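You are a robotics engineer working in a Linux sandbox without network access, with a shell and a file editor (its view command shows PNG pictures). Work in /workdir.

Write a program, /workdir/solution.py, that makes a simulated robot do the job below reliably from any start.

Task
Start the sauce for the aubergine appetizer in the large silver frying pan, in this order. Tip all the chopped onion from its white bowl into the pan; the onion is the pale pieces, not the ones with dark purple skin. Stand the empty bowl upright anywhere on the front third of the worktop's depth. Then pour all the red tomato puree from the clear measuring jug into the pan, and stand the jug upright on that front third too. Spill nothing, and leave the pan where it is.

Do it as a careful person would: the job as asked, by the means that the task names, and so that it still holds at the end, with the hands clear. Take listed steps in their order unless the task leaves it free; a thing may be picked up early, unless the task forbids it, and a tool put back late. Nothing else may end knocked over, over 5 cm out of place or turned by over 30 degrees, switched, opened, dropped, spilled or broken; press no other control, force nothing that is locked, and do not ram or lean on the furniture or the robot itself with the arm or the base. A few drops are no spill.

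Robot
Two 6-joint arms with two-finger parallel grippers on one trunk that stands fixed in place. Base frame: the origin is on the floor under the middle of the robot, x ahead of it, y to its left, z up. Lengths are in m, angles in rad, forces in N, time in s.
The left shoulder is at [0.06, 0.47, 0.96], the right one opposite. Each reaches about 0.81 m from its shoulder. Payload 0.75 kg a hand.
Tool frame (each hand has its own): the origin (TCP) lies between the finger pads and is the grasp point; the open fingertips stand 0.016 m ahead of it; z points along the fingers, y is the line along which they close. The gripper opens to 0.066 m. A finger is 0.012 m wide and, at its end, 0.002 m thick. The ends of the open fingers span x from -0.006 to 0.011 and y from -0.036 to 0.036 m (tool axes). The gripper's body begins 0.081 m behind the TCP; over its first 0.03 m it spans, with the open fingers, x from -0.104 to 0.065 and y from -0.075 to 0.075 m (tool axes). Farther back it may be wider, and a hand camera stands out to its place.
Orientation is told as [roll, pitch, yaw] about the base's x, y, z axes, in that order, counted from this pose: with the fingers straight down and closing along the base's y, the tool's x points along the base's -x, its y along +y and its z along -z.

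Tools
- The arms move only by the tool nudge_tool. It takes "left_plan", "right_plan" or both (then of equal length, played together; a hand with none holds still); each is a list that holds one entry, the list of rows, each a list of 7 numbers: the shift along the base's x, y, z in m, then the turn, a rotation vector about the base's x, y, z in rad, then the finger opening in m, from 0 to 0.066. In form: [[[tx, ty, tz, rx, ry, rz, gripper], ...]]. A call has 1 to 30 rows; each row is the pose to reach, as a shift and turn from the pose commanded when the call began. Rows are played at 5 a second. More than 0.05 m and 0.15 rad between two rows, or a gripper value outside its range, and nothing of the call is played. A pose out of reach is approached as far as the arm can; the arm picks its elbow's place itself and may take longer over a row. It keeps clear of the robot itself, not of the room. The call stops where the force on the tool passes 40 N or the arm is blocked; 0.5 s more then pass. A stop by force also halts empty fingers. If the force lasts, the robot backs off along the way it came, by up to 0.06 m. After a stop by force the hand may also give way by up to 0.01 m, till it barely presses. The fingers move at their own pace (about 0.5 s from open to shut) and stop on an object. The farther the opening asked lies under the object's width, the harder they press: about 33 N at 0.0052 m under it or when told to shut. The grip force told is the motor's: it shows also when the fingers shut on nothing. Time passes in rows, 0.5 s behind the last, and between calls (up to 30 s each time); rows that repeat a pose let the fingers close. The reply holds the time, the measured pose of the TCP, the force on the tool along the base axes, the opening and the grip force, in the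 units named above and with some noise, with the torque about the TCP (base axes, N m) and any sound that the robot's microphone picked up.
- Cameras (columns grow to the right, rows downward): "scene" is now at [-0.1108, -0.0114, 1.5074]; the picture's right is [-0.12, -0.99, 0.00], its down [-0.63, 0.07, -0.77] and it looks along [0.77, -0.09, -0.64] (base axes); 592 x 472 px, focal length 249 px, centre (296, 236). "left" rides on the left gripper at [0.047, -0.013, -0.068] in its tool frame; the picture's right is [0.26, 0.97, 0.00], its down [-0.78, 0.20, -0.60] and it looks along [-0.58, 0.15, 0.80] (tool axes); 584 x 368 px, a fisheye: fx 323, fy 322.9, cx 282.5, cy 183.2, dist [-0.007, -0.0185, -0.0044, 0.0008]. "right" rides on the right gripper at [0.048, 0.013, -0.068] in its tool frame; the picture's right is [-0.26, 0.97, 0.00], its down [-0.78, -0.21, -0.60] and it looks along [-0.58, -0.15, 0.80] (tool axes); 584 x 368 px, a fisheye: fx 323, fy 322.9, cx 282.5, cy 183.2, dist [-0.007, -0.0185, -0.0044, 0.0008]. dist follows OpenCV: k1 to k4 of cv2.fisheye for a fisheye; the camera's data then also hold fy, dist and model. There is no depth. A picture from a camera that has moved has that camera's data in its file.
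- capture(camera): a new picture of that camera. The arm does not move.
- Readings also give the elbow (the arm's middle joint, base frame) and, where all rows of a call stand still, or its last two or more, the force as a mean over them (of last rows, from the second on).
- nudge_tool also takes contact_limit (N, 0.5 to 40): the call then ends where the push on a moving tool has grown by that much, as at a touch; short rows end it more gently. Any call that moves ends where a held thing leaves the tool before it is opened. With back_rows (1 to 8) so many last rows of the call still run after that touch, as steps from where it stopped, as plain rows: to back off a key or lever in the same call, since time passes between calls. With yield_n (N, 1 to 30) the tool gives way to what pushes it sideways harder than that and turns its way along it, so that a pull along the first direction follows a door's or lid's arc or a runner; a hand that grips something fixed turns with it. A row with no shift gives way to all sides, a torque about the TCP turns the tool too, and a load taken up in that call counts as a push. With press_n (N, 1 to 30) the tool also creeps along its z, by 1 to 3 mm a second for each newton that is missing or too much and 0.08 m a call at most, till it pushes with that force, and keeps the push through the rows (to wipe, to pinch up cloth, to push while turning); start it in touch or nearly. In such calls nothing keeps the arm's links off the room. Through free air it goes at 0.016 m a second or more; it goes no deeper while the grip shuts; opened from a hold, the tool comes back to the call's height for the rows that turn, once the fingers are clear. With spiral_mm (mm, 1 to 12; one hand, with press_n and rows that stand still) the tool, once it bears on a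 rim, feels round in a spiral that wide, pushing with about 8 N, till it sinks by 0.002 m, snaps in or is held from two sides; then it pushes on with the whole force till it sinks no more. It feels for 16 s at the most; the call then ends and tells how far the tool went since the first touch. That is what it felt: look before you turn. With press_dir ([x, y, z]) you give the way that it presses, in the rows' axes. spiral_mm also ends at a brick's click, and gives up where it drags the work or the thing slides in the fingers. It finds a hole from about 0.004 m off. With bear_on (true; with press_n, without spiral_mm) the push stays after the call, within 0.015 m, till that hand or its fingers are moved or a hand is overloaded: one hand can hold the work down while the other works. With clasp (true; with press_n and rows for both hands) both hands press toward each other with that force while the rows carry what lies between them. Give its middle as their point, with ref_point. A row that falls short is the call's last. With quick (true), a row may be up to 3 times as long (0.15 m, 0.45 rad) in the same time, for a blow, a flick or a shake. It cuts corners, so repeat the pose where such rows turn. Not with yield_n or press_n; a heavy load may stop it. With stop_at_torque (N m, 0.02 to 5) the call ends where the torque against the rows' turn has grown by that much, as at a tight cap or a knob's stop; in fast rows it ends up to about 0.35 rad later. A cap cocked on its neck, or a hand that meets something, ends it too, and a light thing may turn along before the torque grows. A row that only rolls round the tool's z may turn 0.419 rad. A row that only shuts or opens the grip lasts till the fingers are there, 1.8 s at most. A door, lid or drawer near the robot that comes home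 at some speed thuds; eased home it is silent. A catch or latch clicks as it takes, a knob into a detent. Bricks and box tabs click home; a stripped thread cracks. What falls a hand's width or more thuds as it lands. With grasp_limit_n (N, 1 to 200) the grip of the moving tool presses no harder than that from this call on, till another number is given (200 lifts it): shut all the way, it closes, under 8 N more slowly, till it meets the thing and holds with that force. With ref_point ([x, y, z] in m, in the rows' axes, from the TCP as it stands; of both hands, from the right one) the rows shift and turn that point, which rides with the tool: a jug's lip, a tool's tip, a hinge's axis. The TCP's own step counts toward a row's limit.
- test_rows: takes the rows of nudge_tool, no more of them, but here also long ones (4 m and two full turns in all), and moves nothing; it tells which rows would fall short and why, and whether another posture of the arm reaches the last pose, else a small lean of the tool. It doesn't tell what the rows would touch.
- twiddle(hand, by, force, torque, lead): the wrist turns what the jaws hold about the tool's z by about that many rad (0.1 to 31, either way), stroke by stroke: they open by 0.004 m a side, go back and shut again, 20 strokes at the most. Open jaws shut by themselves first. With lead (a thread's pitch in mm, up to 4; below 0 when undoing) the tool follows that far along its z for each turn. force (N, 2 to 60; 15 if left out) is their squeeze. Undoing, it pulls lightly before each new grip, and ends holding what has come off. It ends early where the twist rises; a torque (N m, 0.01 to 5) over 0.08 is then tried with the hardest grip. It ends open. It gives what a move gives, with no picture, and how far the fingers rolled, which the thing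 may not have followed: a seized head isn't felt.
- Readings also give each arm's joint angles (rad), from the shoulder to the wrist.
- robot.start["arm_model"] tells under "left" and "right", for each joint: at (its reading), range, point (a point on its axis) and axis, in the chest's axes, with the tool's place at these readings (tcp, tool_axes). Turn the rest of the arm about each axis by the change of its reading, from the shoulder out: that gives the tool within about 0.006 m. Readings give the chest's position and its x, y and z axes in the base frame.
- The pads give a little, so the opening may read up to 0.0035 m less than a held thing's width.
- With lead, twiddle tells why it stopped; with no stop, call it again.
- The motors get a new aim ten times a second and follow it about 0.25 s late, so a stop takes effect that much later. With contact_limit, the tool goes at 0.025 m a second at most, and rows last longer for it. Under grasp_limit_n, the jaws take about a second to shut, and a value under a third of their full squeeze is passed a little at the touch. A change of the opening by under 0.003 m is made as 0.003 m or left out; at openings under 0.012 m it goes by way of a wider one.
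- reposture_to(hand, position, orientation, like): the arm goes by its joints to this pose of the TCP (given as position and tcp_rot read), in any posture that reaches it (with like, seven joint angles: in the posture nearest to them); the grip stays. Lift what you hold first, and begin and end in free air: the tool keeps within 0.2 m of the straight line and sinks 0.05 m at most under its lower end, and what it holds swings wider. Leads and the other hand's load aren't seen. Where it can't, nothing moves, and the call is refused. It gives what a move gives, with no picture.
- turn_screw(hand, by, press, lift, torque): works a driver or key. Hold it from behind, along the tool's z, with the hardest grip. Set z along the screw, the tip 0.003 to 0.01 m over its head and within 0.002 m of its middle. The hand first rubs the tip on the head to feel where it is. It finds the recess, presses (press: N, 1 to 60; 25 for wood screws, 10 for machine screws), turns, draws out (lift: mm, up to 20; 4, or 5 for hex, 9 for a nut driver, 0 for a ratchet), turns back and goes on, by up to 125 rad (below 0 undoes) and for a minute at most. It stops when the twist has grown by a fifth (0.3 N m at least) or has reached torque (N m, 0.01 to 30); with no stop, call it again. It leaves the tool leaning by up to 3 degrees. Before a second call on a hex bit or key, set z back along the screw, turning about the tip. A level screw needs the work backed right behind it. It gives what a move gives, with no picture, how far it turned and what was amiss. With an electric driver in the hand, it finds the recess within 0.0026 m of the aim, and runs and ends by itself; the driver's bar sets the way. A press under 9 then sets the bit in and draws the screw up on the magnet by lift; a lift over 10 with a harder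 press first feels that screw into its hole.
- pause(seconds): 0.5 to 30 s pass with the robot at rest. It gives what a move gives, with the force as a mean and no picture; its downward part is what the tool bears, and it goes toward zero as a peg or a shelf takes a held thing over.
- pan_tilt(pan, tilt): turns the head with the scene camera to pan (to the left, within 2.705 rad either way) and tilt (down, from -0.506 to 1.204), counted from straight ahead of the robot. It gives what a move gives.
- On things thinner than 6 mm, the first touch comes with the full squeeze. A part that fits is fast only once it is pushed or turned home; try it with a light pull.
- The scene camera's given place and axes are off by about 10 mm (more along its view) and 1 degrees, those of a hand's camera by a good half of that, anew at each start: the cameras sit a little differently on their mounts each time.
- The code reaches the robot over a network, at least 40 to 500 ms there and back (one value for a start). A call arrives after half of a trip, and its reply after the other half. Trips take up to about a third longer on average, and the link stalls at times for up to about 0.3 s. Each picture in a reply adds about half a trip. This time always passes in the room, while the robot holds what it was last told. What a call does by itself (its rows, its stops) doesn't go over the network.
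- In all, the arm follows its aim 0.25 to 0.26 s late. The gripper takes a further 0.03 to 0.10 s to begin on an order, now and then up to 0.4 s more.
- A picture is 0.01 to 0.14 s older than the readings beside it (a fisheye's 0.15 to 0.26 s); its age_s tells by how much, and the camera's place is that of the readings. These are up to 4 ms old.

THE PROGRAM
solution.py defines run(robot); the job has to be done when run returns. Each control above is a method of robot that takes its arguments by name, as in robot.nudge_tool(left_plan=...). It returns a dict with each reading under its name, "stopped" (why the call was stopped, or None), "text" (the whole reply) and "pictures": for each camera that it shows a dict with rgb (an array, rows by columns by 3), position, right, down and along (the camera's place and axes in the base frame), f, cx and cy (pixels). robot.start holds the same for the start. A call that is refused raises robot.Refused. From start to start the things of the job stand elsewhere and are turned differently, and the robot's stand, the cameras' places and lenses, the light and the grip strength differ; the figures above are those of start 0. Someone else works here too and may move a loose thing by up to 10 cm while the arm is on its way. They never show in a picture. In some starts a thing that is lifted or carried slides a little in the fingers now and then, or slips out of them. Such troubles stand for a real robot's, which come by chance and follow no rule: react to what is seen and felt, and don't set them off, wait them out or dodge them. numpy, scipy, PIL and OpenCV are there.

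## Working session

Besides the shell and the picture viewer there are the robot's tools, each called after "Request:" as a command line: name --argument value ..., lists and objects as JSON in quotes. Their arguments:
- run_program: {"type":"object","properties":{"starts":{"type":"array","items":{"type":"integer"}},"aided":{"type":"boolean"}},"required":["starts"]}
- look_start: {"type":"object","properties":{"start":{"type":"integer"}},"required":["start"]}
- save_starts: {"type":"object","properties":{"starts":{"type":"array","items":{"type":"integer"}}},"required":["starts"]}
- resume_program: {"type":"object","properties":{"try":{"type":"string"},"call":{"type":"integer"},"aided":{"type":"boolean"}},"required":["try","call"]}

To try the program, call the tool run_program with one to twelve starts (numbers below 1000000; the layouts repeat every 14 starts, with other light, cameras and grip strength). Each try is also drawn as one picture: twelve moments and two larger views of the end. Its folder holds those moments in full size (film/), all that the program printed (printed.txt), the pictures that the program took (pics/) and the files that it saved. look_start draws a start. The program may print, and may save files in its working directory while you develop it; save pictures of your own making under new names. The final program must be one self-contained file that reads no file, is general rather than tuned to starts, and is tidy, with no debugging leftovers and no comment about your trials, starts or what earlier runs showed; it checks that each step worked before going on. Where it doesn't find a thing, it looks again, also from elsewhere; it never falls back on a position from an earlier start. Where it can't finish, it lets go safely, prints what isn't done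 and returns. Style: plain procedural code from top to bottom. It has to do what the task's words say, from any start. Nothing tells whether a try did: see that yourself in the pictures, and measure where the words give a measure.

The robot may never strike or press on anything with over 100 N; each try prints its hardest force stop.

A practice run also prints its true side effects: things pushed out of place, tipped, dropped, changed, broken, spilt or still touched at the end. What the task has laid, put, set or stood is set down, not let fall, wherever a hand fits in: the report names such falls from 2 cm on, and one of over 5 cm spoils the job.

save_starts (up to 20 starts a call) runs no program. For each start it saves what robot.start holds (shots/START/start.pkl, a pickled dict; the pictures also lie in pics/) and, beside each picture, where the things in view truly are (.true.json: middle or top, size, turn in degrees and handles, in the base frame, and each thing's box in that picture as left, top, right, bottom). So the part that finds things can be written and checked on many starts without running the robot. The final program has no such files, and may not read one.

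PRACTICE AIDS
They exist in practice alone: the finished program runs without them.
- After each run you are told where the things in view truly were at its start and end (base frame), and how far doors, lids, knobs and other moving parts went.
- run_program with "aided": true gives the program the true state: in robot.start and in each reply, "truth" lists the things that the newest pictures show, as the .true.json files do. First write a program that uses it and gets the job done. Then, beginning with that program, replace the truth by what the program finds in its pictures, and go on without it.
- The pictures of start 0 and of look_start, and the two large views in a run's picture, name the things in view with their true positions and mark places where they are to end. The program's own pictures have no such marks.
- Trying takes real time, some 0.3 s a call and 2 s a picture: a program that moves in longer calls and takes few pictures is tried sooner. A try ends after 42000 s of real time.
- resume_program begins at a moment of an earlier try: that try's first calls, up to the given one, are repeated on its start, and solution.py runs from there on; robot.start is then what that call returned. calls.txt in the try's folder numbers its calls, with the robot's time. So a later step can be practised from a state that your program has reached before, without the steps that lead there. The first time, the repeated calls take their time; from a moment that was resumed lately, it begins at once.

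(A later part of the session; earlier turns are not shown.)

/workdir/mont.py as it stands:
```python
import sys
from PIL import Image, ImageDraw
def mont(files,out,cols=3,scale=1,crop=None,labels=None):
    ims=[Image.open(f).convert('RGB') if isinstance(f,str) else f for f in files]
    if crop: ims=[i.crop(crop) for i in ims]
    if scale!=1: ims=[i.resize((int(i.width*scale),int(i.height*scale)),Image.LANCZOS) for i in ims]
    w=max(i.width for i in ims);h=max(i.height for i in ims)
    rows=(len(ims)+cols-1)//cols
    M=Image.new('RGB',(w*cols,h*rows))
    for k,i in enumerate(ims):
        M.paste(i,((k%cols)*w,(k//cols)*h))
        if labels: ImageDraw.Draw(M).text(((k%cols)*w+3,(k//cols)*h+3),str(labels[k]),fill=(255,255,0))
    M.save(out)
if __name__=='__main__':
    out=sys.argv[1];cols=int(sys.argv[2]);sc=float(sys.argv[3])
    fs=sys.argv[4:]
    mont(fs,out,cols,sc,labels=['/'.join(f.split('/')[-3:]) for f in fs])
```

View /workdir/v/b.png

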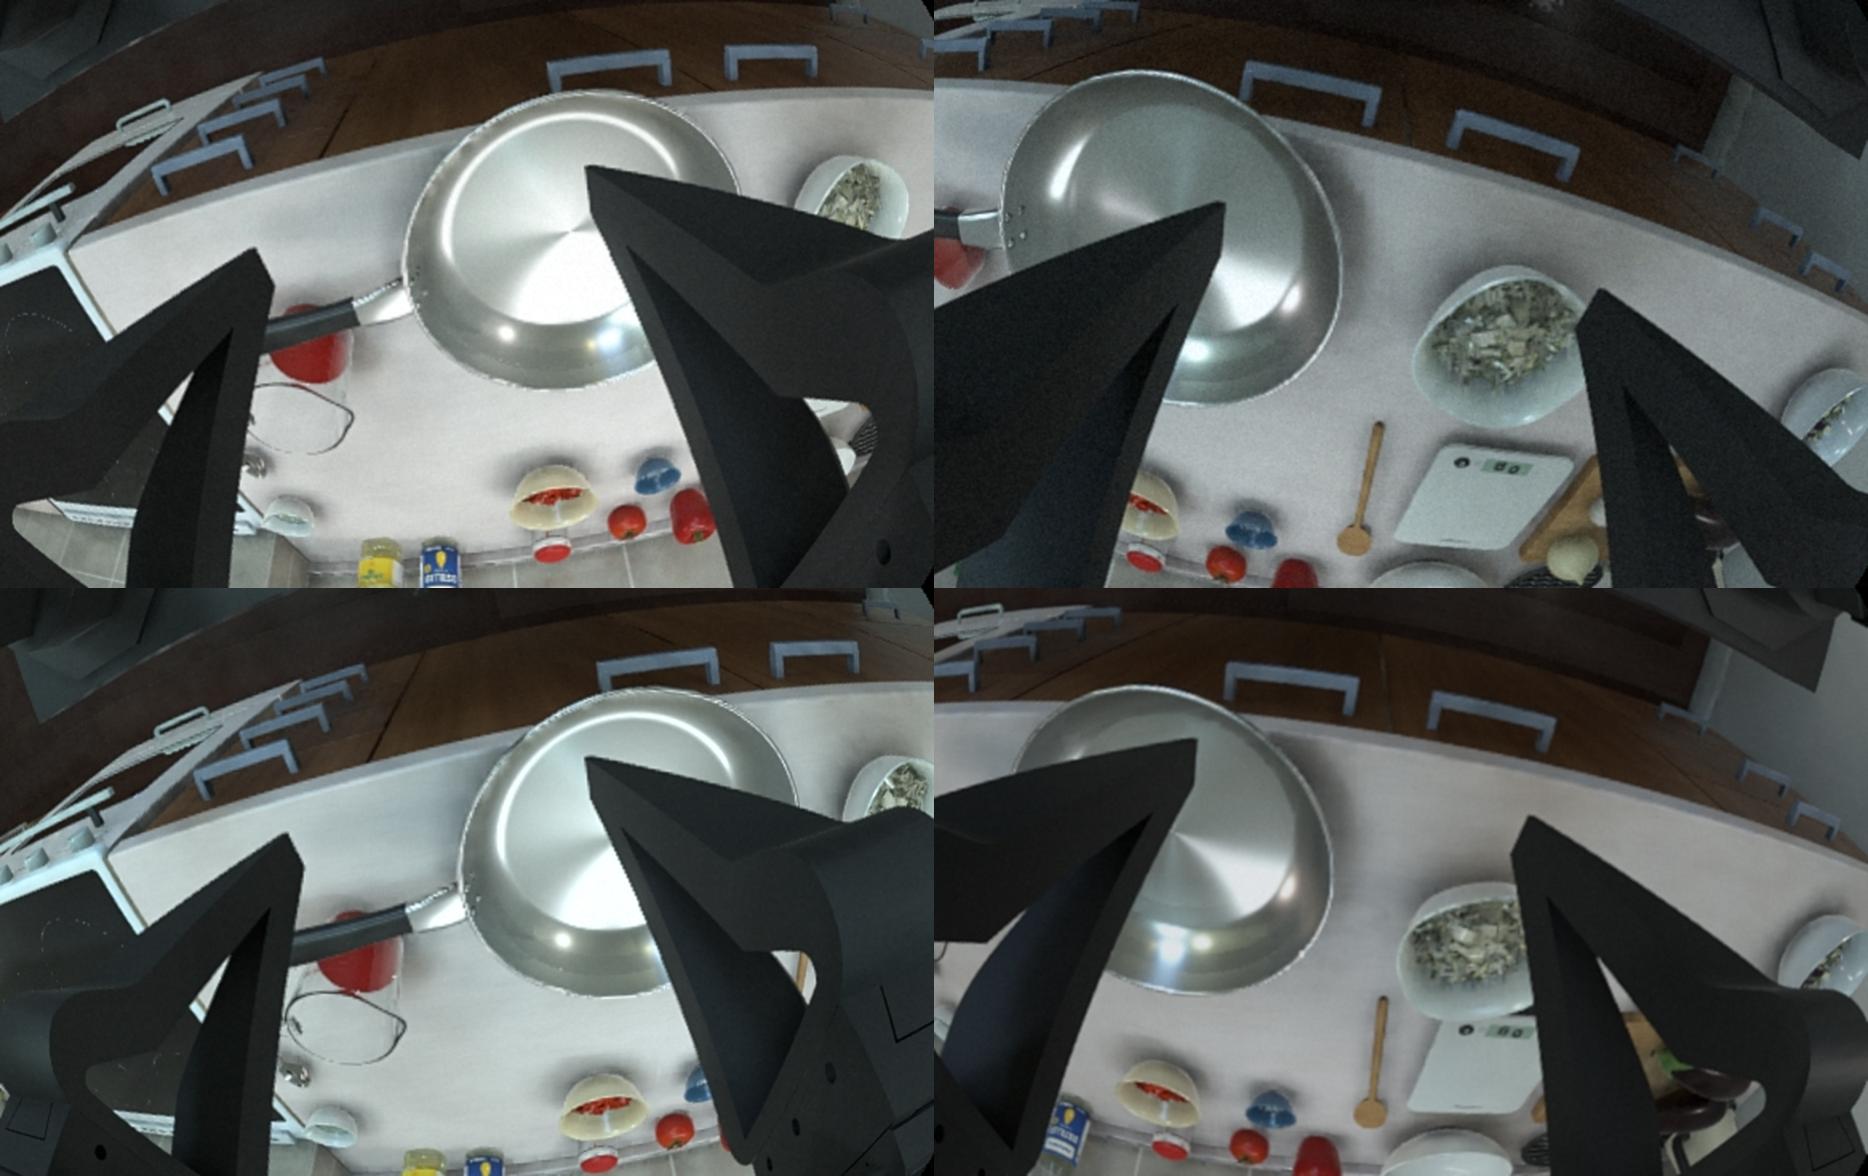

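```bash
cd /workdir; cat > kin.py <<'E'
import numpy as np
from scipy.spatial.transform import Rotation as Rot
R0=np.diag([-1.,1,-1])
def rv(v): return Rot.from_rotvec(v).as_matrix()
def rx(a): return rv([a,0,0])
def ry(a): return rv([0,a,0])
def rz(a): return rv([0,0,a])
def rpy2R(r): return Rot.from_euler('xyz',r).as_matrix()@R0
def R2rpy(R): return Rot.from_matrix(R@R0).as_euler('xyz')
SH={'left':np.array([.06,.47,.96]),'right':np.array([.06,-.47,.96])}
L1=np.hypot(.3,.06);A1=np.arctan2(.06,.3);L2=.3;L3=.1998
LO=np.array([-3.054,-1.815,.035,-3.054,-1.8326,-3.054]);HI=np.array([3.054,1.2217,3.107,3.054,2.199,3.054])
def fk(hand,q):
    s=1 if hand=='right' else -1
    R=rz(s*q[0]); e=SH[hand]+R@ry(q[1]+A1)@[0,0,L1]
    R=R@ry(q[1]+q[2]); w=e+R@[0,0,L2]
    R=R@rz(s*q[3])@ry(q[4])@rz(s*q[5])
    return w+R@[0,0,L3],R,e,w
def ik(hand,p,R,near=None):
    s=1 if hand=='right' else -1
    w=p-L3*R[:,2]-SH[hand]; d=np.linalg.norm(w)
    if d>L1+L2-1e-4: return None
    yaw=np.arctan2(w[1],w[0]); a=np.arctan2(np.hypot(w[0],w[1]),w[2])
    u=a-np.arccos((L1**2+d*d-L2**2)/(2*L1*d)); f=a+np.arccos((L2**2+d*d-L1**2)/(2*L2*d))
    M=(rz(yaw)@ry(f)).T@R
    b=np.arccos(np.clip(M[2,2],-1,1)); a4=np.arctan2(M[1,2],M[0,2]); a6=np.arctan2(M[2,1],-M[2,0])
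    wrap=lambda x:(x+np.pi)%(2*np.pi)-np.pi
    c=[np.array([s*yaw,u-A1,f-u+A1,s*a4,b,s*a6]),np.array([s*yaw,u-A1,f-u+A1,s*wrap(a4+np.pi),-b,s*wrap(a6+np.pi)])]
    if near is None: return c[0]
    return min(c,key=lambda q:np.abs(q-near).sum())
def margin(q): return np.minimum(q-LO,HI-q).min()
if __name__=='__main__':
    import pickle
    for s in (0,2,7):
      d=pickle.load(open(f'shots/{s}/start.pkl','rb'))
      for h in SH:
        q=np.delete(d['arm_model'][h]['at'],2)
        p,R,e,w=fk(h,q); print(p.round(4),d[h+'_position'],R2rpy(R).round(3),d[h+'_tcp_rot'],ik(h,p,R).round(3),q)
E
python3 kin.py
cat > solution.py <<'E'
import numpy as np, pickle, os, sys
from scipy.spatial.transform import Rotation as Rot
R0=np.diag([-1.,1,-1])
def rv(v): return Rot.from_rotvec(v).as_matrix()
def rx(a): return rv([a,0,0])
def ry(a): return rv([0,a,0])
def rz(a): return rv([0,0,a])
def pose(r,h): return np.array(r[h+'_position']),Rot.from_euler('xyz',r[h+'_tcp_rot']).as_matrix()@R0
def run(robot):
    print(os.getcwd(), os.path.exists('/workdir/kin.py'), [m for m in dir(robot) if m[0]!='_'])
    log=[]
    r=robot.start
    T={t['name']:t for t in r['truth']}
    cmd={h:pose(r,h) for h in('left','right')}
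    def go(**tg):
        n=1
        for h,(p,R) in tg.items():
            n=max(n,np.linalg.norm(np.array(p)-cmd[h][0])/.035,Rot.from_matrix(R@cmd[h][1].T).magnitude()/.12)
        n=int(np.ceil(n)); kw={}
        for h,(p,R) in tg.items():
            d=np.array(p)-cmd[h][0]; w=Rot.from_matrix(R@cmd[h][1].T).as_rotvec()
            kw[h+'_plan']=[[[*map(float,d*min(1,k/n)),*map(float,w*min(1,k/n)),.066] for k in range(1,min(n+3,31))]]
            cmd[h]=(np.array(p),R)
        r=robot.nudge_tool(**kw)
        print('GO',{h:np.round(p,3) for h,(p,R) in tg.items()},list(r['pictures']),r['stopped'])
        for h in tg:
            p,R=pose(r,h); print('  err',h,np.round(p-cmd[h][0],4),np.degrees(Rot.from_matrix(R@cmd[h][1].T).as_rotvec()).round(1),r[h+'_contact_force'],r[h+'_joint angles'])
        log.append(r)
        return r
    def cap(c):
        r=robot.capture(camera=c); log.append(r); return r
    b=np.array(T['onion bowl']['centre']); j=np.array(T['tomato jug']['centre'])
    r=go(left=([.28,.5,1.17],R0),right=([.28,-.5,1.17],R0)); print(r['text'])
    r=robot.pan_tilt(pan=0,tilt=.75); log.append(r); print(list(r['pictures']))
    r=cap('scene'); print(r['text'])
    for dl,dr,yl,yr in [([-.15,.05,.2],[-.15,-.02,.18],-.3,0),([-.09,.03,.12],[-.08,-.03,.12],-.3,0.2),([-.03,.03,.10],[-.02,-.03,.10],-.3,0.2),([-.03,.08,.08],[-.03,-.09,.08],-1.2,1.2),([0,.1,.06],[0,-.13,.06],-1.57,1.57),([0,.13,.06],[.0,-.17,.03],-1.57,1.57)]:
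        r=go(left=(b+dl,rz(yl)@R0),right=(j+dr,rz(yr)@R0))
        cap('left');cap('right')
    cap('scene')
    pickle.dump(log,open('log.pkl','wb'))
E
```

```text
[0.2581 0.6537 1.1606] [0.2581, 0.6532, 1.1604] [-0.019  0.021  0.   ] [-0.019, 0.019, 0.002] [-7.470e-01 -2.270e-01  1.477e+00 -1.000e-03  1.919e+00 -7.470e-01] [-7.47180e-01 -2.26720e-01  1.47707e+00 -5.20000e-04  1.91916e+00
 -7.47000e-01]
[ 0.259  -0.1308  1.1671] [0.259, -0.1312, 1.1671] [-0.007  0.006  0.003] [-0.007, 0.005, 0.002] [1.040e+00 2.170e-01 9.170e-01 2.000e-03 2.017e+00 1.038e+00] [1.03952e+00 2.17290e-01 9.16820e-01 1.75000e-03 2.01690e+00 1.03760e+00]
[0.2761 0.0907 1.1654] [0.2761, 0.0909, 1.1659] [ 0.011  0.007 -0.002] [0.01, 0.005, -0.002] [1.053e+00 4.620e-01 5.320e-01 1.000e-03 2.160e+00 1.051e+00] [1.05261e+00 4.62340e-01 5.32150e-01 8.70000e-04 2.15967e+00 1.05069e+00]
[ 0.2551 -0.1386  1.1895] [0.255, -0.139, 1.1897] [-0.007  0.006  0.002] [-0.007, 0.005, 0.002] [1.038e+00 2.310e-01 8.120e-01 2.000e-03 2.107e+00 1.037e+00] [1.03777e+00 2.31260e-01 8.11930e-01 1.92000e-03 2.10749e+00 1.03655e+00]
[0.2734 0.6354 1.1571] [0.2731, 0.6352, 1.1569] [-0.016  0.023 -0.001] [-0.016, 0.023, 0.0] [-0.658 -0.231  1.493 -0.002  1.907 -0.66 ] [-6.58160e-01 -2.30910e-01  1.49348e+00 -1.57000e-03  1.90712e+00
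 -6.59560e-01]
[ 0.2958 -0.1947  1.167 ] [0.2954, -0.1952, 1.167] [-0.008  0.007  0.002] [-0.007, 0.005, 0.002] [0.862 0.09  1.093 0.    1.969 0.86 ] [8.62370e-01 9.00600e-02 1.09310e+00 1.70000e-04 1.96856e+00 8.60270e-01]
```

Request:
run_program --starts '[2]' --aided true

```text
start 2: the program ran to its end; ended at 23 s after 22 calls; force stops 0; side effects: none; picture: runs/003_start2/film.png
truly, at the start (base frame, m): onion bowl middle [0.459, 0.237, 0.895], turned 153.0 degrees; frying pan middle [0.45, -0.153, 0.905], turned -90.0 degrees; worktop top [0.482, 0.214, 0.86], turned -90.0 degrees; tomato jug middle [0.515, -0.332, 0.92], turned -90.0 degrees
truly, at the end (base frame, m): onion bowl middle [0.459, 0.237, 0.895], turned 153.0 degrees; frying pan middle [0.45, -0.153, 0.905], turned -90.0 degrees; worktop top [0.482, 0.214, 0.86], turned -90.0 degrees; tomato jug middle [0.515, -0.332, 0.92], turned -90.0 degrees; tablespoon middle [0.65, -0.5, 0.869], turned 0.0 degrees; top narrow drawer middle [0.55, -0.42, 0.735], slid to 0.0 (shut 0.0, open 0.38); garlic bulb middle [0.69, 0.49, 0.908], turned -90.0 degrees; oven temperature knob middle [0.332, -0.657, 0.811], turned to 0.0 degrees (shut 0.0, open 250.0); kitchen scale middle [0.735, 0.325, 0.869], turned -90.0 degrees; oil dish middle [0.85, -0.505, 0.88], turned -90.0 degrees; oven mode knob middle [0.332, -0.772, 0.811], turned to 0.0 degrees (shut 0.0, open 120.0); onion middle [0.8, 0.495, 0.921], turned -90.0 degrees; second narrow drawer middle [0.55, -0.42, 0.595], slid to 0.0 (shut 0.0, open 0.38); aubergine middle [0.685, 0.649, 0.923], turned -98.0 degrees; aubergine bowl middle [0.48, 0.75, 0.903], turned -90.0 degrees; wooden board middle [0.74, 0.62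, 0.871], turned -87.0 degrees
truly, parts that move: oven temperature knob turns from 0 (shut) to 250 (open) degrees: 0 at the start, 0 to 0 on the way, 0 at the end; kitchen scale tare button slides from 0 (shut) to 2 (open) mm: -0 at the start, -0 to -0 on the way, -0 at the end; top narrow drawer slides from 0 (shut) to 380 (open) mm: 0 at the start, 0 to 0 on the way, 0 at the end; second narrow drawer slides from 0 (shut) to 380 (open) mm: 0 at the start, 0 to 0 on the way, 0 at the end; oven mode knob turns from 0 (shut) to 120 (open) degrees: 0 at the start, 0 to 0 on the way, 0 at the end
9.2]
right_mean force: [6.45, -0.38, 9.18]
right_ft_torque: [-0.04, 0.43, -0.06]
right_grip_width: 0.066
right_finger_force: 0.0
right_joint angles: [-0.159, -0.375, 0.0, 1.564, 0.012, 1.963, -0.154]
right_elbow: [0.006, -0.4609, 1.261]
left joints allow a turn about the tool's z of: [2.793, -3.142]
right joints allow a turn about the tool's z of: [3.142, -2.793]
chest position: [0.0, 0.0003, 0.96]
chest axes: [[1.0, 0.0, 0.0], [0.0, 1.0, 0.0], [0.0, 0.0, 1.0]]
head pan, tilt: [-0.04, 0.963]
[]
taken
GO {'left': array([0.309, 0.287, 1.095]), 'right': array([ 0.365, -0.352,  1.1  ])} [] None
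  err left [-0.0032  0.0043  0.0044] [-0.6  0.5  0.2] [-10.3, 8.3, -8.1] [0.62, -0.176, 0.0, 1.635, 0.014, 1.684, 0.325]
  err right [-0.0043 -0.0042  0.004 ] [ 0.5  0.4 -0. ] [-11.4, -4.4, -7.4] [0.356, -0.115, 0.0, 1.557, 0.01, 1.705, 0.356]
GO {'left': array([0.369, 0.267, 1.015]), 'right': array([ 0.435, -0.362,  1.04 ])} [] None
  err left [-0.001   0.0034  0.0067] [-1.  -0.   0.2] [1.2, -3.0, 7.1] [0.569, 0.026, 0.0, 1.669, 0.014, 1.438, 0.269]
  err right [-0.0067 -0.0036  0.0013] [0.7 0.6 0.2] [-12.3, -2.8, -2.8] [0.269, 0.086, 0.0, 1.527, 0.014, 1.538, 0.066]
GO {'left': array([0.429, 0.267, 0.995]), 'right': array([ 0.495, -0.362,  1.02 ])} [] None
  err left [-0.004   0.004   0.0015] [-0.5  0.9  0.2] [-16.0, 7.3, -4.4] [0.492, 0.209, 0.0, 1.51, 0.014, 1.431, 0.194]
  err right [-0.005  -0.0029  0.0022] [0.7 0.4 0.1] [-17.5, -3.3, -6.4] [0.232, 0.291, 0.0, 1.307, 0.016, 1.546, 0.03]
GO {'left': array([0.429, 0.317, 0.975]), 'right': array([ 0.485, -0.422,  1.   ])} [] None
  err left [-0.002   0.0008 -0.0062] [ 0.   2.6 -0. ] [17.2, -7.3, 2.1] [0.386, 0.192, 0.0, 1.632, 0.017, 1.363, -0.82]
  err right [-0.0009 -0.0027 -0.0103] [ 0.6  3.1 -0.2] [19.9, 3.1, 3.9] [0.099, 0.279, 0.0, 1.433, 0.016, 1.482, -1.101]
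GO {'left': array([0.459, 0.337, 0.955]), 'right': array([ 0.515, -0.462,  0.98 ])} [] None
  err left [-0.0067  0.0039  0.0026] [-0.3  2.1 -0.1] [-8.3, 1.5, 0.0] [0.311, 0.244, 0.0, 1.593, 0.016, 1.337, -1.265]
  err right [-0.0046 -0.0014  0.0021] [0.5 1.9 0.1] [-12.7, -0.5, -2.2] [0.01, 0.353, 0.0, 1.349, 0.009, 1.473, -1.562]
GO {'left': array([0.459, 0.367, 0.955]), 'right': array([ 0.515, -0.502,  0.95 ])} [] None
  err left [-0.0021  0.0021 -0.0025] [-0.3  2.6 -0.1] [13.6, -4.2, 3.1] [0.241, 0.244, 0.0, 1.613, 0.016, 1.328, -1.333]
  err right [-0.002  -0.0006  0.0058] [0.5 1.4 0.1] [2.6, 0.7, 6.7] [-0.075, 0.375, 0.0, 1.401, 0.007, 1.389, -1.648]
```

```bash
cd /workdir; ls runs/003_start2 runs/003_start2/pics | head -70; head -c 2500 runs/003_start2/printed.txt; cat runs/003_start2/calls.txt | cut -c1-150 | head -8
```

```text
runs/003_start2:
calls.txt
film
film.png
log.pkl
pics
printed.txt
solution.py

runs/003_start2/pics:
000_left.json
000_left.png
000_right.json
000_right.png
000_scene.json
000_scene.png
003_scene.json
003_scene.png
005_left.json
005_left.png
006_right.json
006_right.png
009_left.json
009_left.png
010_right.json
010_right.png
012_left.json
012_left.png
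013_right.json
013_right.png
016_left.json
016_left.png
017_right.json
017_right.png
019_left.json
019_left.png
020_right.json
020_right.png
023_left.json
023_left.png
024_right.json
024_right.png
025_scene.json
025_scene.png
/workdir/runs/003_start2 True ['Refused', 'start']
GO {'left': array([0.28, 0.5 , 1.17]), 'right': array([ 0.28, -0.5 ,  1.17])} [] None
  err left [0.0008 0.0033 0.0063] [-0.8  0.3  0.2] [1.6, -1.4, 0.2] [-0.161, -0.368, 0.0, 1.546, 0.014, 1.97, -0.154]
  err right [-0.0006 -0.003   0.0031] [ 0.8  0.4 -0.1] [5.9, 0.2, 9.2] [-0.159, -0.375, 0.0, 1.564, 0.012, 1.963, -0.154]
clock: 3.5
left_position: [0.2808, 0.5033, 1.1763]
left_tcp_rot: [-0.014, 0.005, 0.003]
left_contact_force: [1.6, -1.4, 0.2]
left_mean force: [2.38, -0.24, 2.21]
left_ft_torque: [0.1, -0.1, 0.08]
left_grip_width: 0.066
left_finger_force: 0.1
left_joint angles: [-0.161, -0.368, 0.0, 1.546, 0.014, 1.97, -0.154]
left_elbow: [0.0079, 0.462, 1.2611]
right_position: [0.2794, -0.503, 1.1731]
right_tcp_rot: [0.014, 0.007, -0.002]
right_contact_force: [5.9, 0.2, 9.2]
right_mean force: [6.45, -0.38, 9.18]
right_ft_torque: [-0.04, 0.43, -0.06]
right_grip_width: 0.066
right_finger_force: 0.0
right_joint angles: [-0.159, -0.375, 0.0, 1.564, 0.012, 1.963, -0.154]
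right_elbow: [0.006, -0.4609, 1.261]
left joints allow a turn about the tool's z of: [2.793, -3.142]
right joints allow a turn about the tool's z of: [3.142, -2.793]
chest position: [0.0, 0.0003, 0.96]
chest axes: [[1.0, 0.0, 0.0], [0.0, 1.0, 0.0], [0.0, 0.0, 1.0]]
head pan, tilt: [-0.04, 0.963]
[]
taken
GO {'left': array([0.309, 0.287, 1.095]), 'right': array([ 0.365, -0.352,  1.1  ])} [] None
  err left [-0.0032  0.0043  0.0044] [-0.6  0.5  0.2] [-10.3, 8.3, -8.1] [0.62, -0.176, 0.0, 1.635, 0.014, 1.684, 0.325]
  err right [-0.0043 -0.0042  0.004 ] [ 0.5  0.4 -0. ] [-11.4, -4.4, -7.4] [0.356, -0.115, 0.0, 1.557, 0.01, 1.705, 0.356]
GO {'left': array([0.369, 0.267, 1.015]), 'right': array([ 0.435, -0.362,  1.04 ])} [] None
  err left [-0.001   0.0034  0.0067] [-1.  -0.   0.2] [1.2, -3.0, 7.1] [0.569, 0.026, 0.0, 1.669, 0.014, 1.438, 0.269]
  err right [-0.0067 -0.0036  0.0013] [0.7 0.6 0.2] [-12.3, -2.8, -2.8] [0.269, 0.086, 0.0, 1.527, 0.014, 1.538, 0.066]
GO {'left': array([0.429, 0.267, 0.995]), 'right': array([ 0.495, -0.362,  1.02 ])} [] None
  err left [-0.004   0.004   0.0015] [-0.5  0.9  0.2] [-16.0, 7.3, -4.4] [0.492, 0.209, 0.0, 1.51, 0.014, 1.431, 0.194]
  err right [-0.005  -0.0029  0.0022] [0.7 0.4 0.1] [-17.5, -3.3, -6.4] [0.232, 0.291, 0.0, 1.307, 0.016, 1.546, 0.03]
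GO {'left': array([0.429, 0.317, 0.975]), 'right': array([ 0.485, -0.422,  1.   ])} [] None
  err left [-0.002   0.0008 -0.0062] [ 0.   2.6 -0. ] [17.2, -7.3, 2.1 3.5 s nudge_tool
2 4.9 s pan_tilt
3 5.2 s capture
4 7.9 s nudge_tool
5 8.2 s capture
6 8.6 s capture
7 10.5 s nudge_tool
8 10.8 s capture
```

```bash
cd /workdir; python3 mont.py v/a.png 2 1.5 runs/003_start2/pics/0{06,10,13,17,20,24}_right.png; python3 mont.py v/b.png 3 1 runs/003_start2/pics/0{05,09,12,16,19,23}_left.png;python3 mont.py v/c.png 1 2.5 runs/003_start2/pics/003_scene.png
```

```text
(no output)
```

View /workdir/v/a.png

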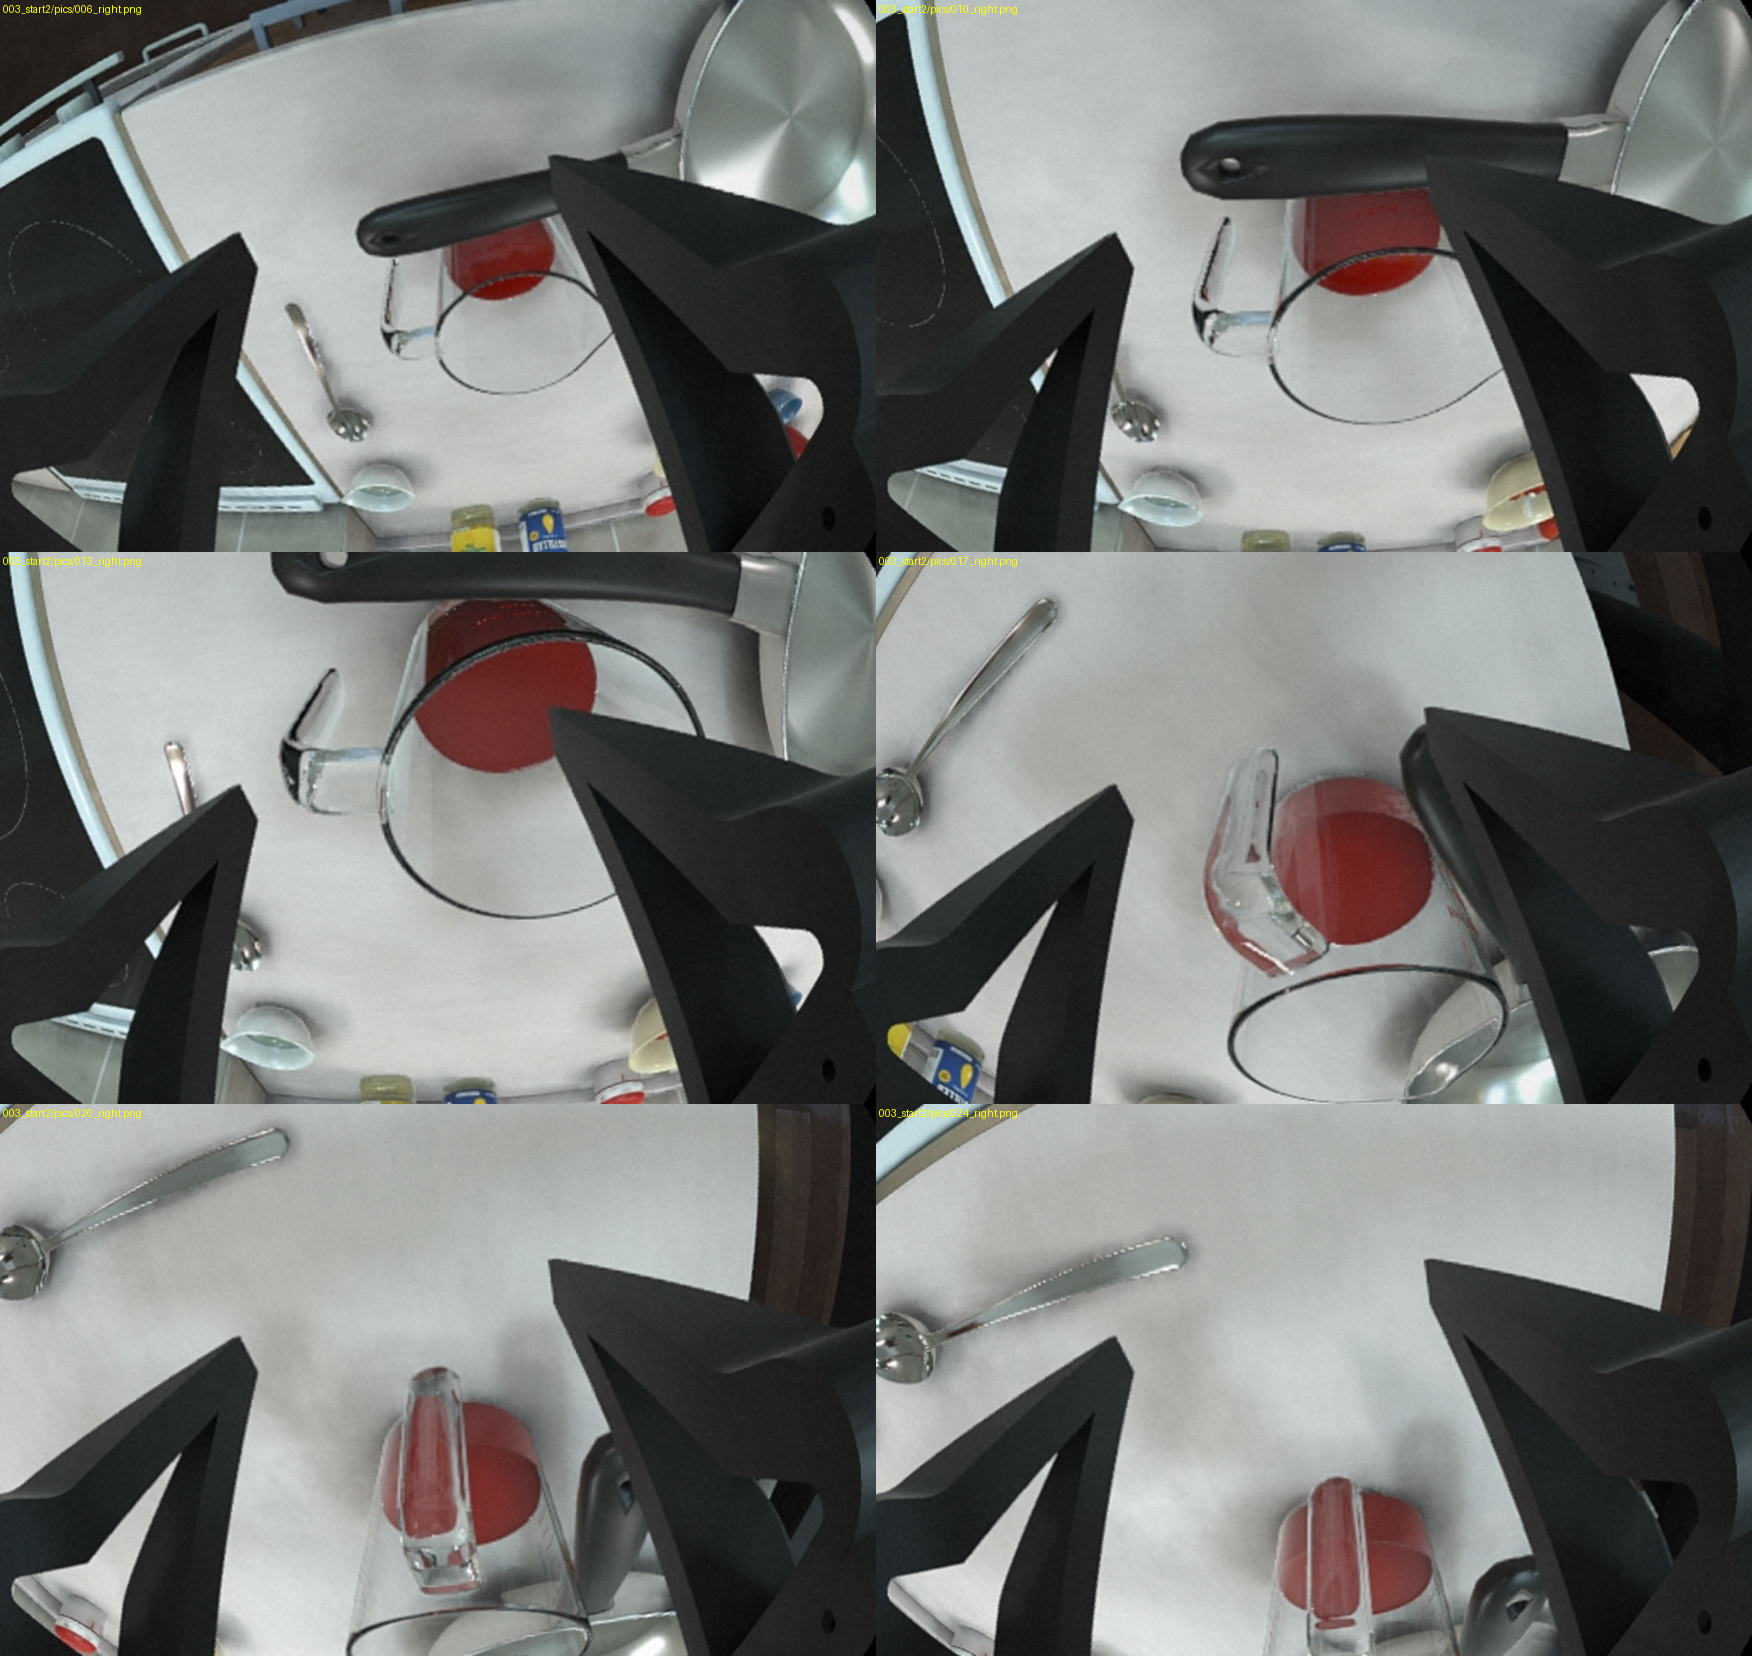

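View /workdir/v/b.png

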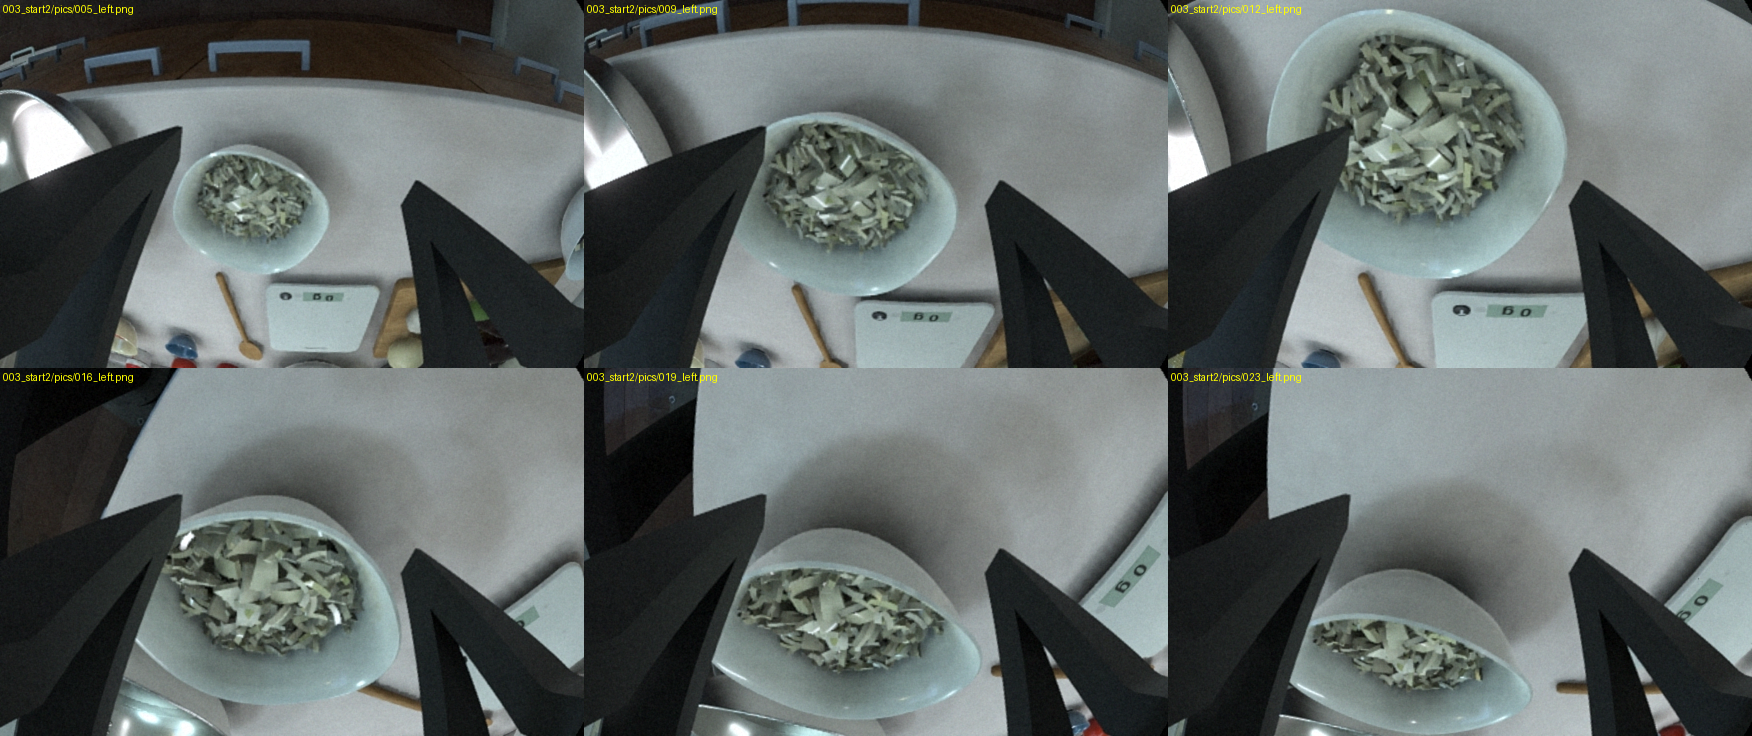

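View /workdir/v/c.png

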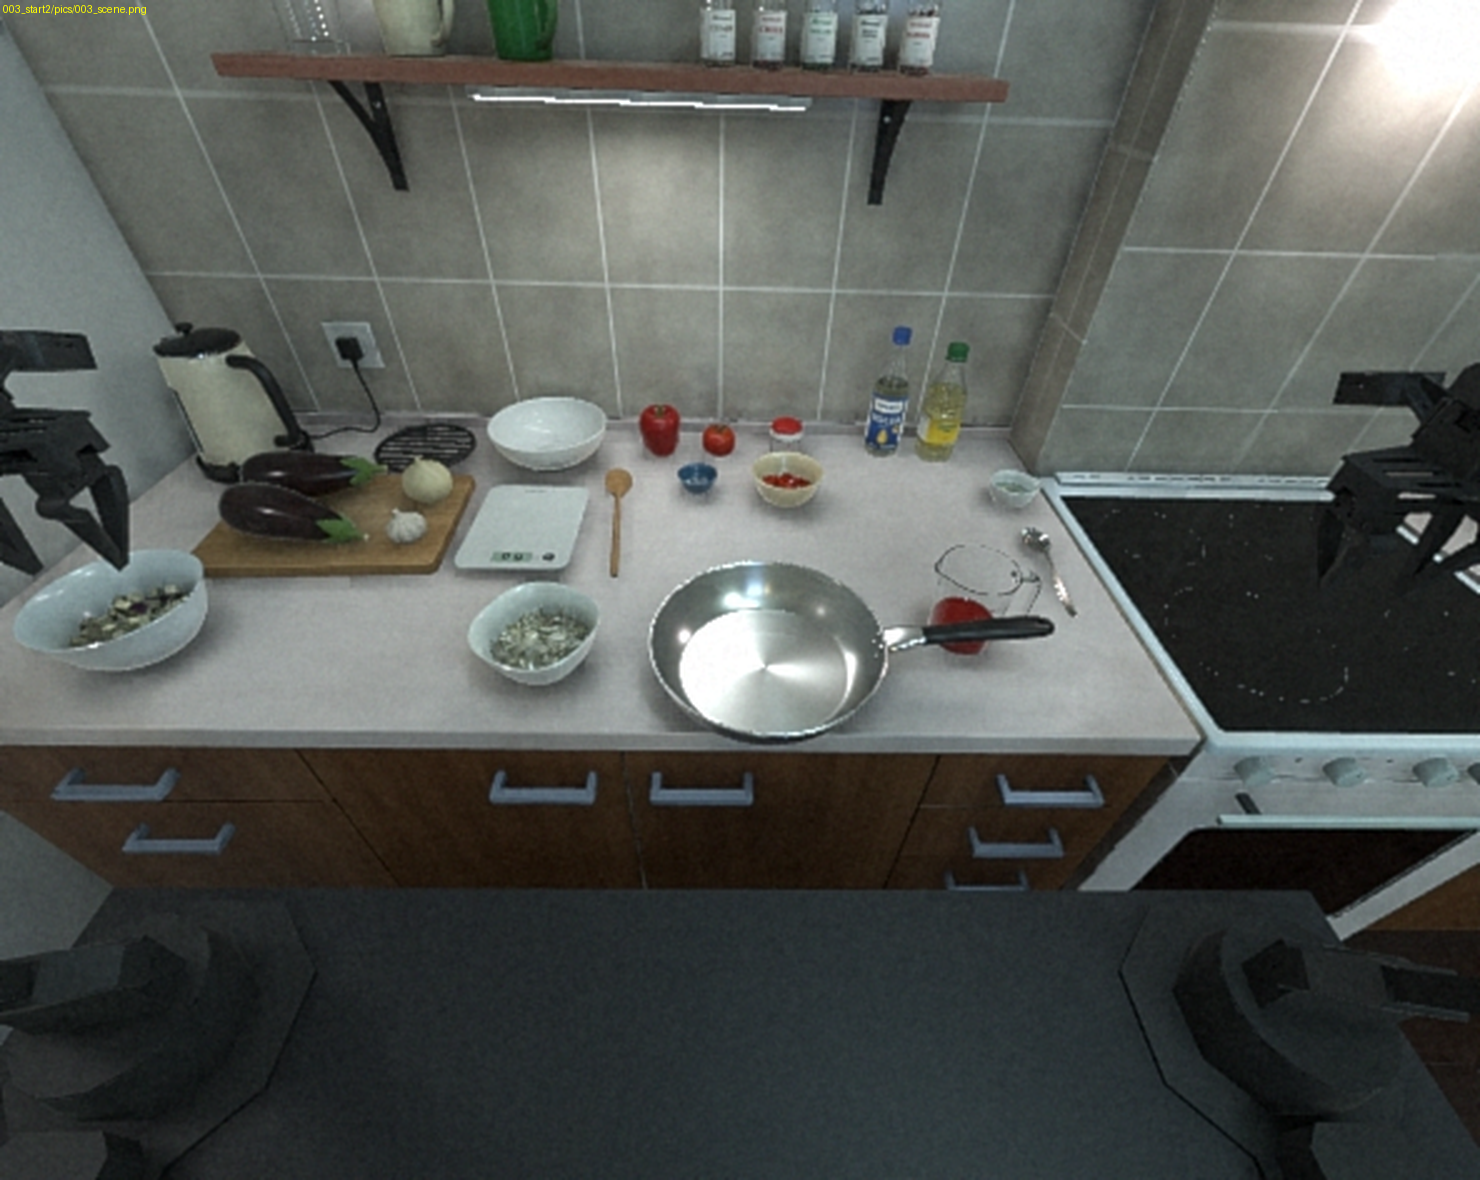

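```bash
cd /workdir; cat > cam.py <<'E'
import numpy as np, cv2
from kin import *
def camR(c): return np.array([c['right'],c['down'],c['along']]).T
def proj(c,P,R=None,t=None):
    R=camR(c) if R is None else R; t=np.array(c['position']) if t is None else t
    X=(np.asarray(P,float)-t)@R
    if c.get('model')=='fisheye':
        r=np.hypot(X[...,0],X[...,1])+1e-12; th=np.arctan2(r,X[...,2]); k=c['dist']
        d=th*(1+k[0]*th**2+k[1]*th**4+k[2]*th**6+k[3]*th**8)/r
        return np.stack([c['cx']+c['f']*d*X[...,0],c['cy']+c['fy']*d*X[...,1]],-1)
    return np.stack([c['cx']+c['f']*X[...,0]/X[...,2],c['cy']+c['f']*X[...,1]/X[...,2]],-1)
def rays(c,uv,R=None):
    R=camR(c) if R is None else R
    uv=np.asarray(uv,float); x=(uv[...,0]-c['cx'])/c['f']; y=(uv[...,1]-c['cy'])/c.get('fy',c['f'])
    if c.get('model')=='fisheye':
        d=np.hypot(x,y)+1e-12; th=d.copy(); k=c['dist']
        for _ in range(8): th=d/(1+k[0]*th**2+k[1]*th**4+k[2]*th**6+k[3]*th**8)
        v=np.stack([np.sin(th)*x/d,np.sin(th)*y/d,np.cos(th)],-1)
    else:
        v=np.stack([x,y,np.ones_like(x)],-1); v/=np.linalg.norm(v,axis=-1,keepdims=True)
    return v@R.T
def onplane(c,uv,z):
    v=rays(c,uv); t=np.array(c['position']); return t+v*((z-t[2])/v[...,2])[...,None]
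def corners(t):
    s=np.array(t['size'])/2; g=np.array([[i,j,k] for i in(-1,1) for j in(-1,1) for k in(-1,1)])*s
    return g@rz(np.radians(t['yaw'])).T+t['centre']
E
python3 -c "
import pickle
from cam import *
L=pickle.load(open('runs/003_start2/log.pkl','rb'))
print([k for k in L[0]])
for r in L[:9]:
    for n,c in r['pictures'].items():
        print(n,[k for k in r if k!='pictures'][:30] if n=='scene' else '')
        for t in r['truth']:
            if 'box' in t and 'centre' in t:
                u=proj(c,corners(t)); print('   ',t['name'],t['box'],np.r_[u.min(0),u.max(0)].round(), t['size'])
"

```

```text
['stopped', 'text', 'clock', 'left_position', 'left_tcp_rot', 'left_contact_force', 'left_mean force', 'left_ft_torque', 'left_grip_width', 'left_finger_force', 'left_joint angles', 'left_elbow', 'right_position', 'right_tcp_rot', 'right_contact_force', 'right_mean force', 'right_ft_torque', 'right_grip_width', 'right_finger_force', 'right_joint angles', 'right_elbow', "left joints allow a turn about the tool's z of", "right joints allow a turn about the tool's z of", 'chest position', 'chest axes', 'head pan, tilt', 'truth', 'pictures']
scene ['stopped', 'text', 'taken', 'truth']
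left 
right 
left 
right 
```

```bash
cd /workdir; python3 -c "
import pickle,json
from cam import *
L=pickle.load(open('runs/003_start2/log.pkl','rb'))
print(L[0]['truth']); print(L[2]['truth'], L[2]['taken']); print(L[4]['truth']); print(L[4].keys())
for s in (2,8,9):
  d=pickle.load(open(f'shots/{s}/start.pkl','rb'))
  for n,c in d['pictures'].items():
    for t in json.load(open(f'shots/{s}/pics/000_{n}.true.json'))['things']:
        if 'box' in t and 'centre' in t:
            u=proj(c,corners(t)); print(s,n,'   ',t['name'],t['box'],np.r_[u.min(0),u.max(0)].round(), t['size'])
" | cut -c1-900

```

```text
[{'name': 'onion bowl', 'centre': [0.459, 0.237, 0.895], 'size': [0.148, 0.148, 0.069], 'yaw': 153.0, 'tilt': 0, 'foot_top_z': [0.86, 0.929]}, {'name': 'frying pan', 'centre': [0.45, -0.153, 0.905], 'size': [0.496, 0.291, 0.091], 'yaw': -90.0, 'tilt': 0, 'foot_top_z': [0.86, 0.951], 'handles': [[0.45, -0.313, 0.935]]}, {'name': 'worktop', 'top': [0.482, 0.214, 0.86], 'size': [1.551, 0.25], 'yaw': -90.0}, {'name': 'tomato jug', 'centre': [0.515, -0.332, 0.92], 'size': [0.143, 0.1, 0.12], 'yaw': -90.0, 'tilt': 0, 'foot_top_z': [0.86, 0.98], 'handles': [[0.515, -0.397, 0.926]]}, {'name': 'oven temperature knob', 'centre': [0.332, -0.657, 0.811], 'handles': [[0.33, -0.657, 0.811]], 'moves': 'turns', 'axis': [1.0, 0.0, 0.0], 'pivot': [0.344, -0.657, 0.811], 'now': 0.0, 'shut_open': [0.0, 250.0]}, {'name': 'aubergine bowl', 'centre': [0.48, 0.75, 0.903], 'size': [0.184, 0.184, 0.086], 'yaw': -
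[{'name': 'onion bowl', 'centre': [0.459, 0.237, 0.895], 'size': [0.148, 0.148, 0.069], 'yaw': 153.0, 'tilt': 0, 'foot_top_z': [0.86, 0.929]}, {'name': 'frying pan', 'centre': [0.45, -0.153, 0.905], 'size': [0.496, 0.291, 0.091], 'yaw': -90.0, 'tilt': 0, 'foot_top_z': [0.86, 0.951], 'handles': [[0.45, -0.313, 0.935]]}, {'name': 'worktop', 'top': [0.482, 0.214, 0.86], 'size': [1.551, 0.25], 'yaw': -90.0}, {'name': 'tomato jug', 'centre': [0.515, -0.332, 0.92], 'size': [0.143, 0.1, 0.12], 'yaw': -90.0, 'tilt': 0, 'foot_top_z': [0.86, 0.98], 'handles': [[0.515, -0.397, 0.926]]}, {'name': 'oven temperature knob', 'centre': [0.332, -0.657, 0.811], 'handles': [[0.33, -0.657, 0.811]], 'moves': 'turns', 'axis': [1.0, 0.0, 0.0], 'pivot': [0.344, -0.657, 0.811], 'now': 0.0, 'shut_open': [0.0, 250.0]}, {'name': 'aubergine bowl', 'centre': [0.48, 0.75, 0.903], 'size': [0.184, 0.184, 0.086], 'yaw': -
[{'name': 'onion bowl', 'centre': [0.459, 0.237, 0.895], 'size': [0.148, 0.148, 0.069], 'yaw': 153.0, 'tilt': 0, 'foot_top_z': [0.86, 0.929]}, {'name': 'frying pan', 'centre': [0.45, -0.153, 0.905], 'size': [0.496, 0.291, 0.091], 'yaw': -90.0, 'tilt': 0, 'foot_top_z': [0.86, 0.951], 'handles': [[0.45, -0.313, 0.935]]}, {'name': 'worktop', 'top': [0.482, 0.214, 0.86], 'size': [1.551, 0.25], 'yaw': -90.0}, {'name': 'tomato jug', 'centre': [0.515, -0.332, 0.92], 'size': [0.143, 0.1, 0.12], 'yaw': -90.0, 'tilt': 0, 'foot_top_z': [0.86, 0.98], 'handles': [[0.515, -0.397, 0.926]]}, {'name': 'kitchen scale tare button', 'centre': [0.649, 0.27, 0.879], 'handles': [[0.649, 0.27, 0.881]], 'moves': 'slides', 'axis': [0.0, 0.0, -1.0], 'now': -0.0, 'shut_open': [0.0, 0.002]}, {'name': 'top narrow drawer', 'centre': [0.55, -0.42, 0.735], 'handles': [[0.326, -0.42, 0.754]], 'moves': 'slides', 'axis': [
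dict_keys(['stopped', 'text', 'taken', 'truth', 'pictures'])
2 scene     onion bowl [176, 171, 230, 213] [175. 165. 247. 224.] [0.148, 0.148, 0.069]
2 scene     frying pan [250, 161, 415, 234] [253. 147. 435. 238.] [0.496, 0.291, 0.091]
2 scene     tomato jug [364, 153, 411, 198] [360. 145. 421. 195.] [0.143, 0.1, 0.12]
2 right     onion bowl [493, 89, 570, 150] [489.  61. 595. 183.] [0.148, 0.148, 0.069]
2 right     frying pan [164, 58, 465, 243] [ 91.  29. 503. 286.] [0.496, 0.291, 0.091]
2 right     tomato jug [152, 189, 223, 286] [140. 178. 262. 290.] [0.143, 0.1, 0.12]
2 left     onion bowl [298, 166, 408, 270] [273. 109. 429. 261.] [0.148, 0.148, 0.069]
2 left     frying pan [-47, 31, 259, 258] [-57.  22. 276. 270.] [0.496, 0.291, 0.091]
2 left     tomato jug [-45, 125, 34, 212] [-59. 108.  40. 214.] [0.143, 0.1, 0.12]
8 scene     onion bowl [146, 181, 194, 219] [148. 173. 210. 229.] [0.148, 0.148, 0.069]
8 scene     frying pan [212, 169, 355, 235] [214. 150. 373. 245.] [0.496, 0.291, 0.091]
8 scene     tomato jug [312, 152, 350, 193] [310. 148. 358. 195.] [0.143, 0.1, 0.12]
8 right     onion bowl [534, 103, 601, 170] [517.  84. 600. 210.] [0.148, 0.148, 0.069]
8 right     frying pan [193, 49, 519, 256] [101.  25. 539. 292.] [0.496, 0.291, 0.091]
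8 right     tomato jug [186, 207, 285, 308] [155. 177. 283. 297.] [0.143, 0.1, 0.12]
8 left     onion bowl [290, 185, 376, 272] [281. 163. 398. 275.] [0.148, 0.148, 0.069]
8 left     frying pan [47, 49, 253, 259] [-55.  31. 278. 276.] [0.496, 0.291, 0.091]
8 left     tomato jug [-20, 218, 12, 236] [-54. 116.  45. 222.] [0.143, 0.1, 0.12]
9 scene     onion bowl [147, 258, 202, 301] [139. 256. 213. 311.] [0.148, 0.148, 0.069]
9 scene     frying pan [223, 237, 378, 311] [222. 219. 401. 326.] [0.496, 0.291, 0.091]
9 scene     tomato jug [331, 222, 371, 264] [326. 217. 380. 267.] [0.143, 0.1, 0.12]
9 right     onion bowl [521, 94, 597, 154] [497.  73. 602. 185.] [0.148, 0.148, 0.069]
9 right     frying pan [181, 58, 498, 257] [ 81.  31. 514. 296.] [0.496, 0.291, 0.091]
9 right     tomato jug [172, 200, 255, 300] [135. 186. 261. 301.] [0.143, 0.1, 0.12]
9 left     onion bowl [307, 132, 416, 237] [299. 106. 455. 255.] [0.148, 0.148, 0.069]
9 left     frying pan [-53, -13, 269, 225] [-38.   4. 311. 259.] [0.496, 0.291, 0.091]
```

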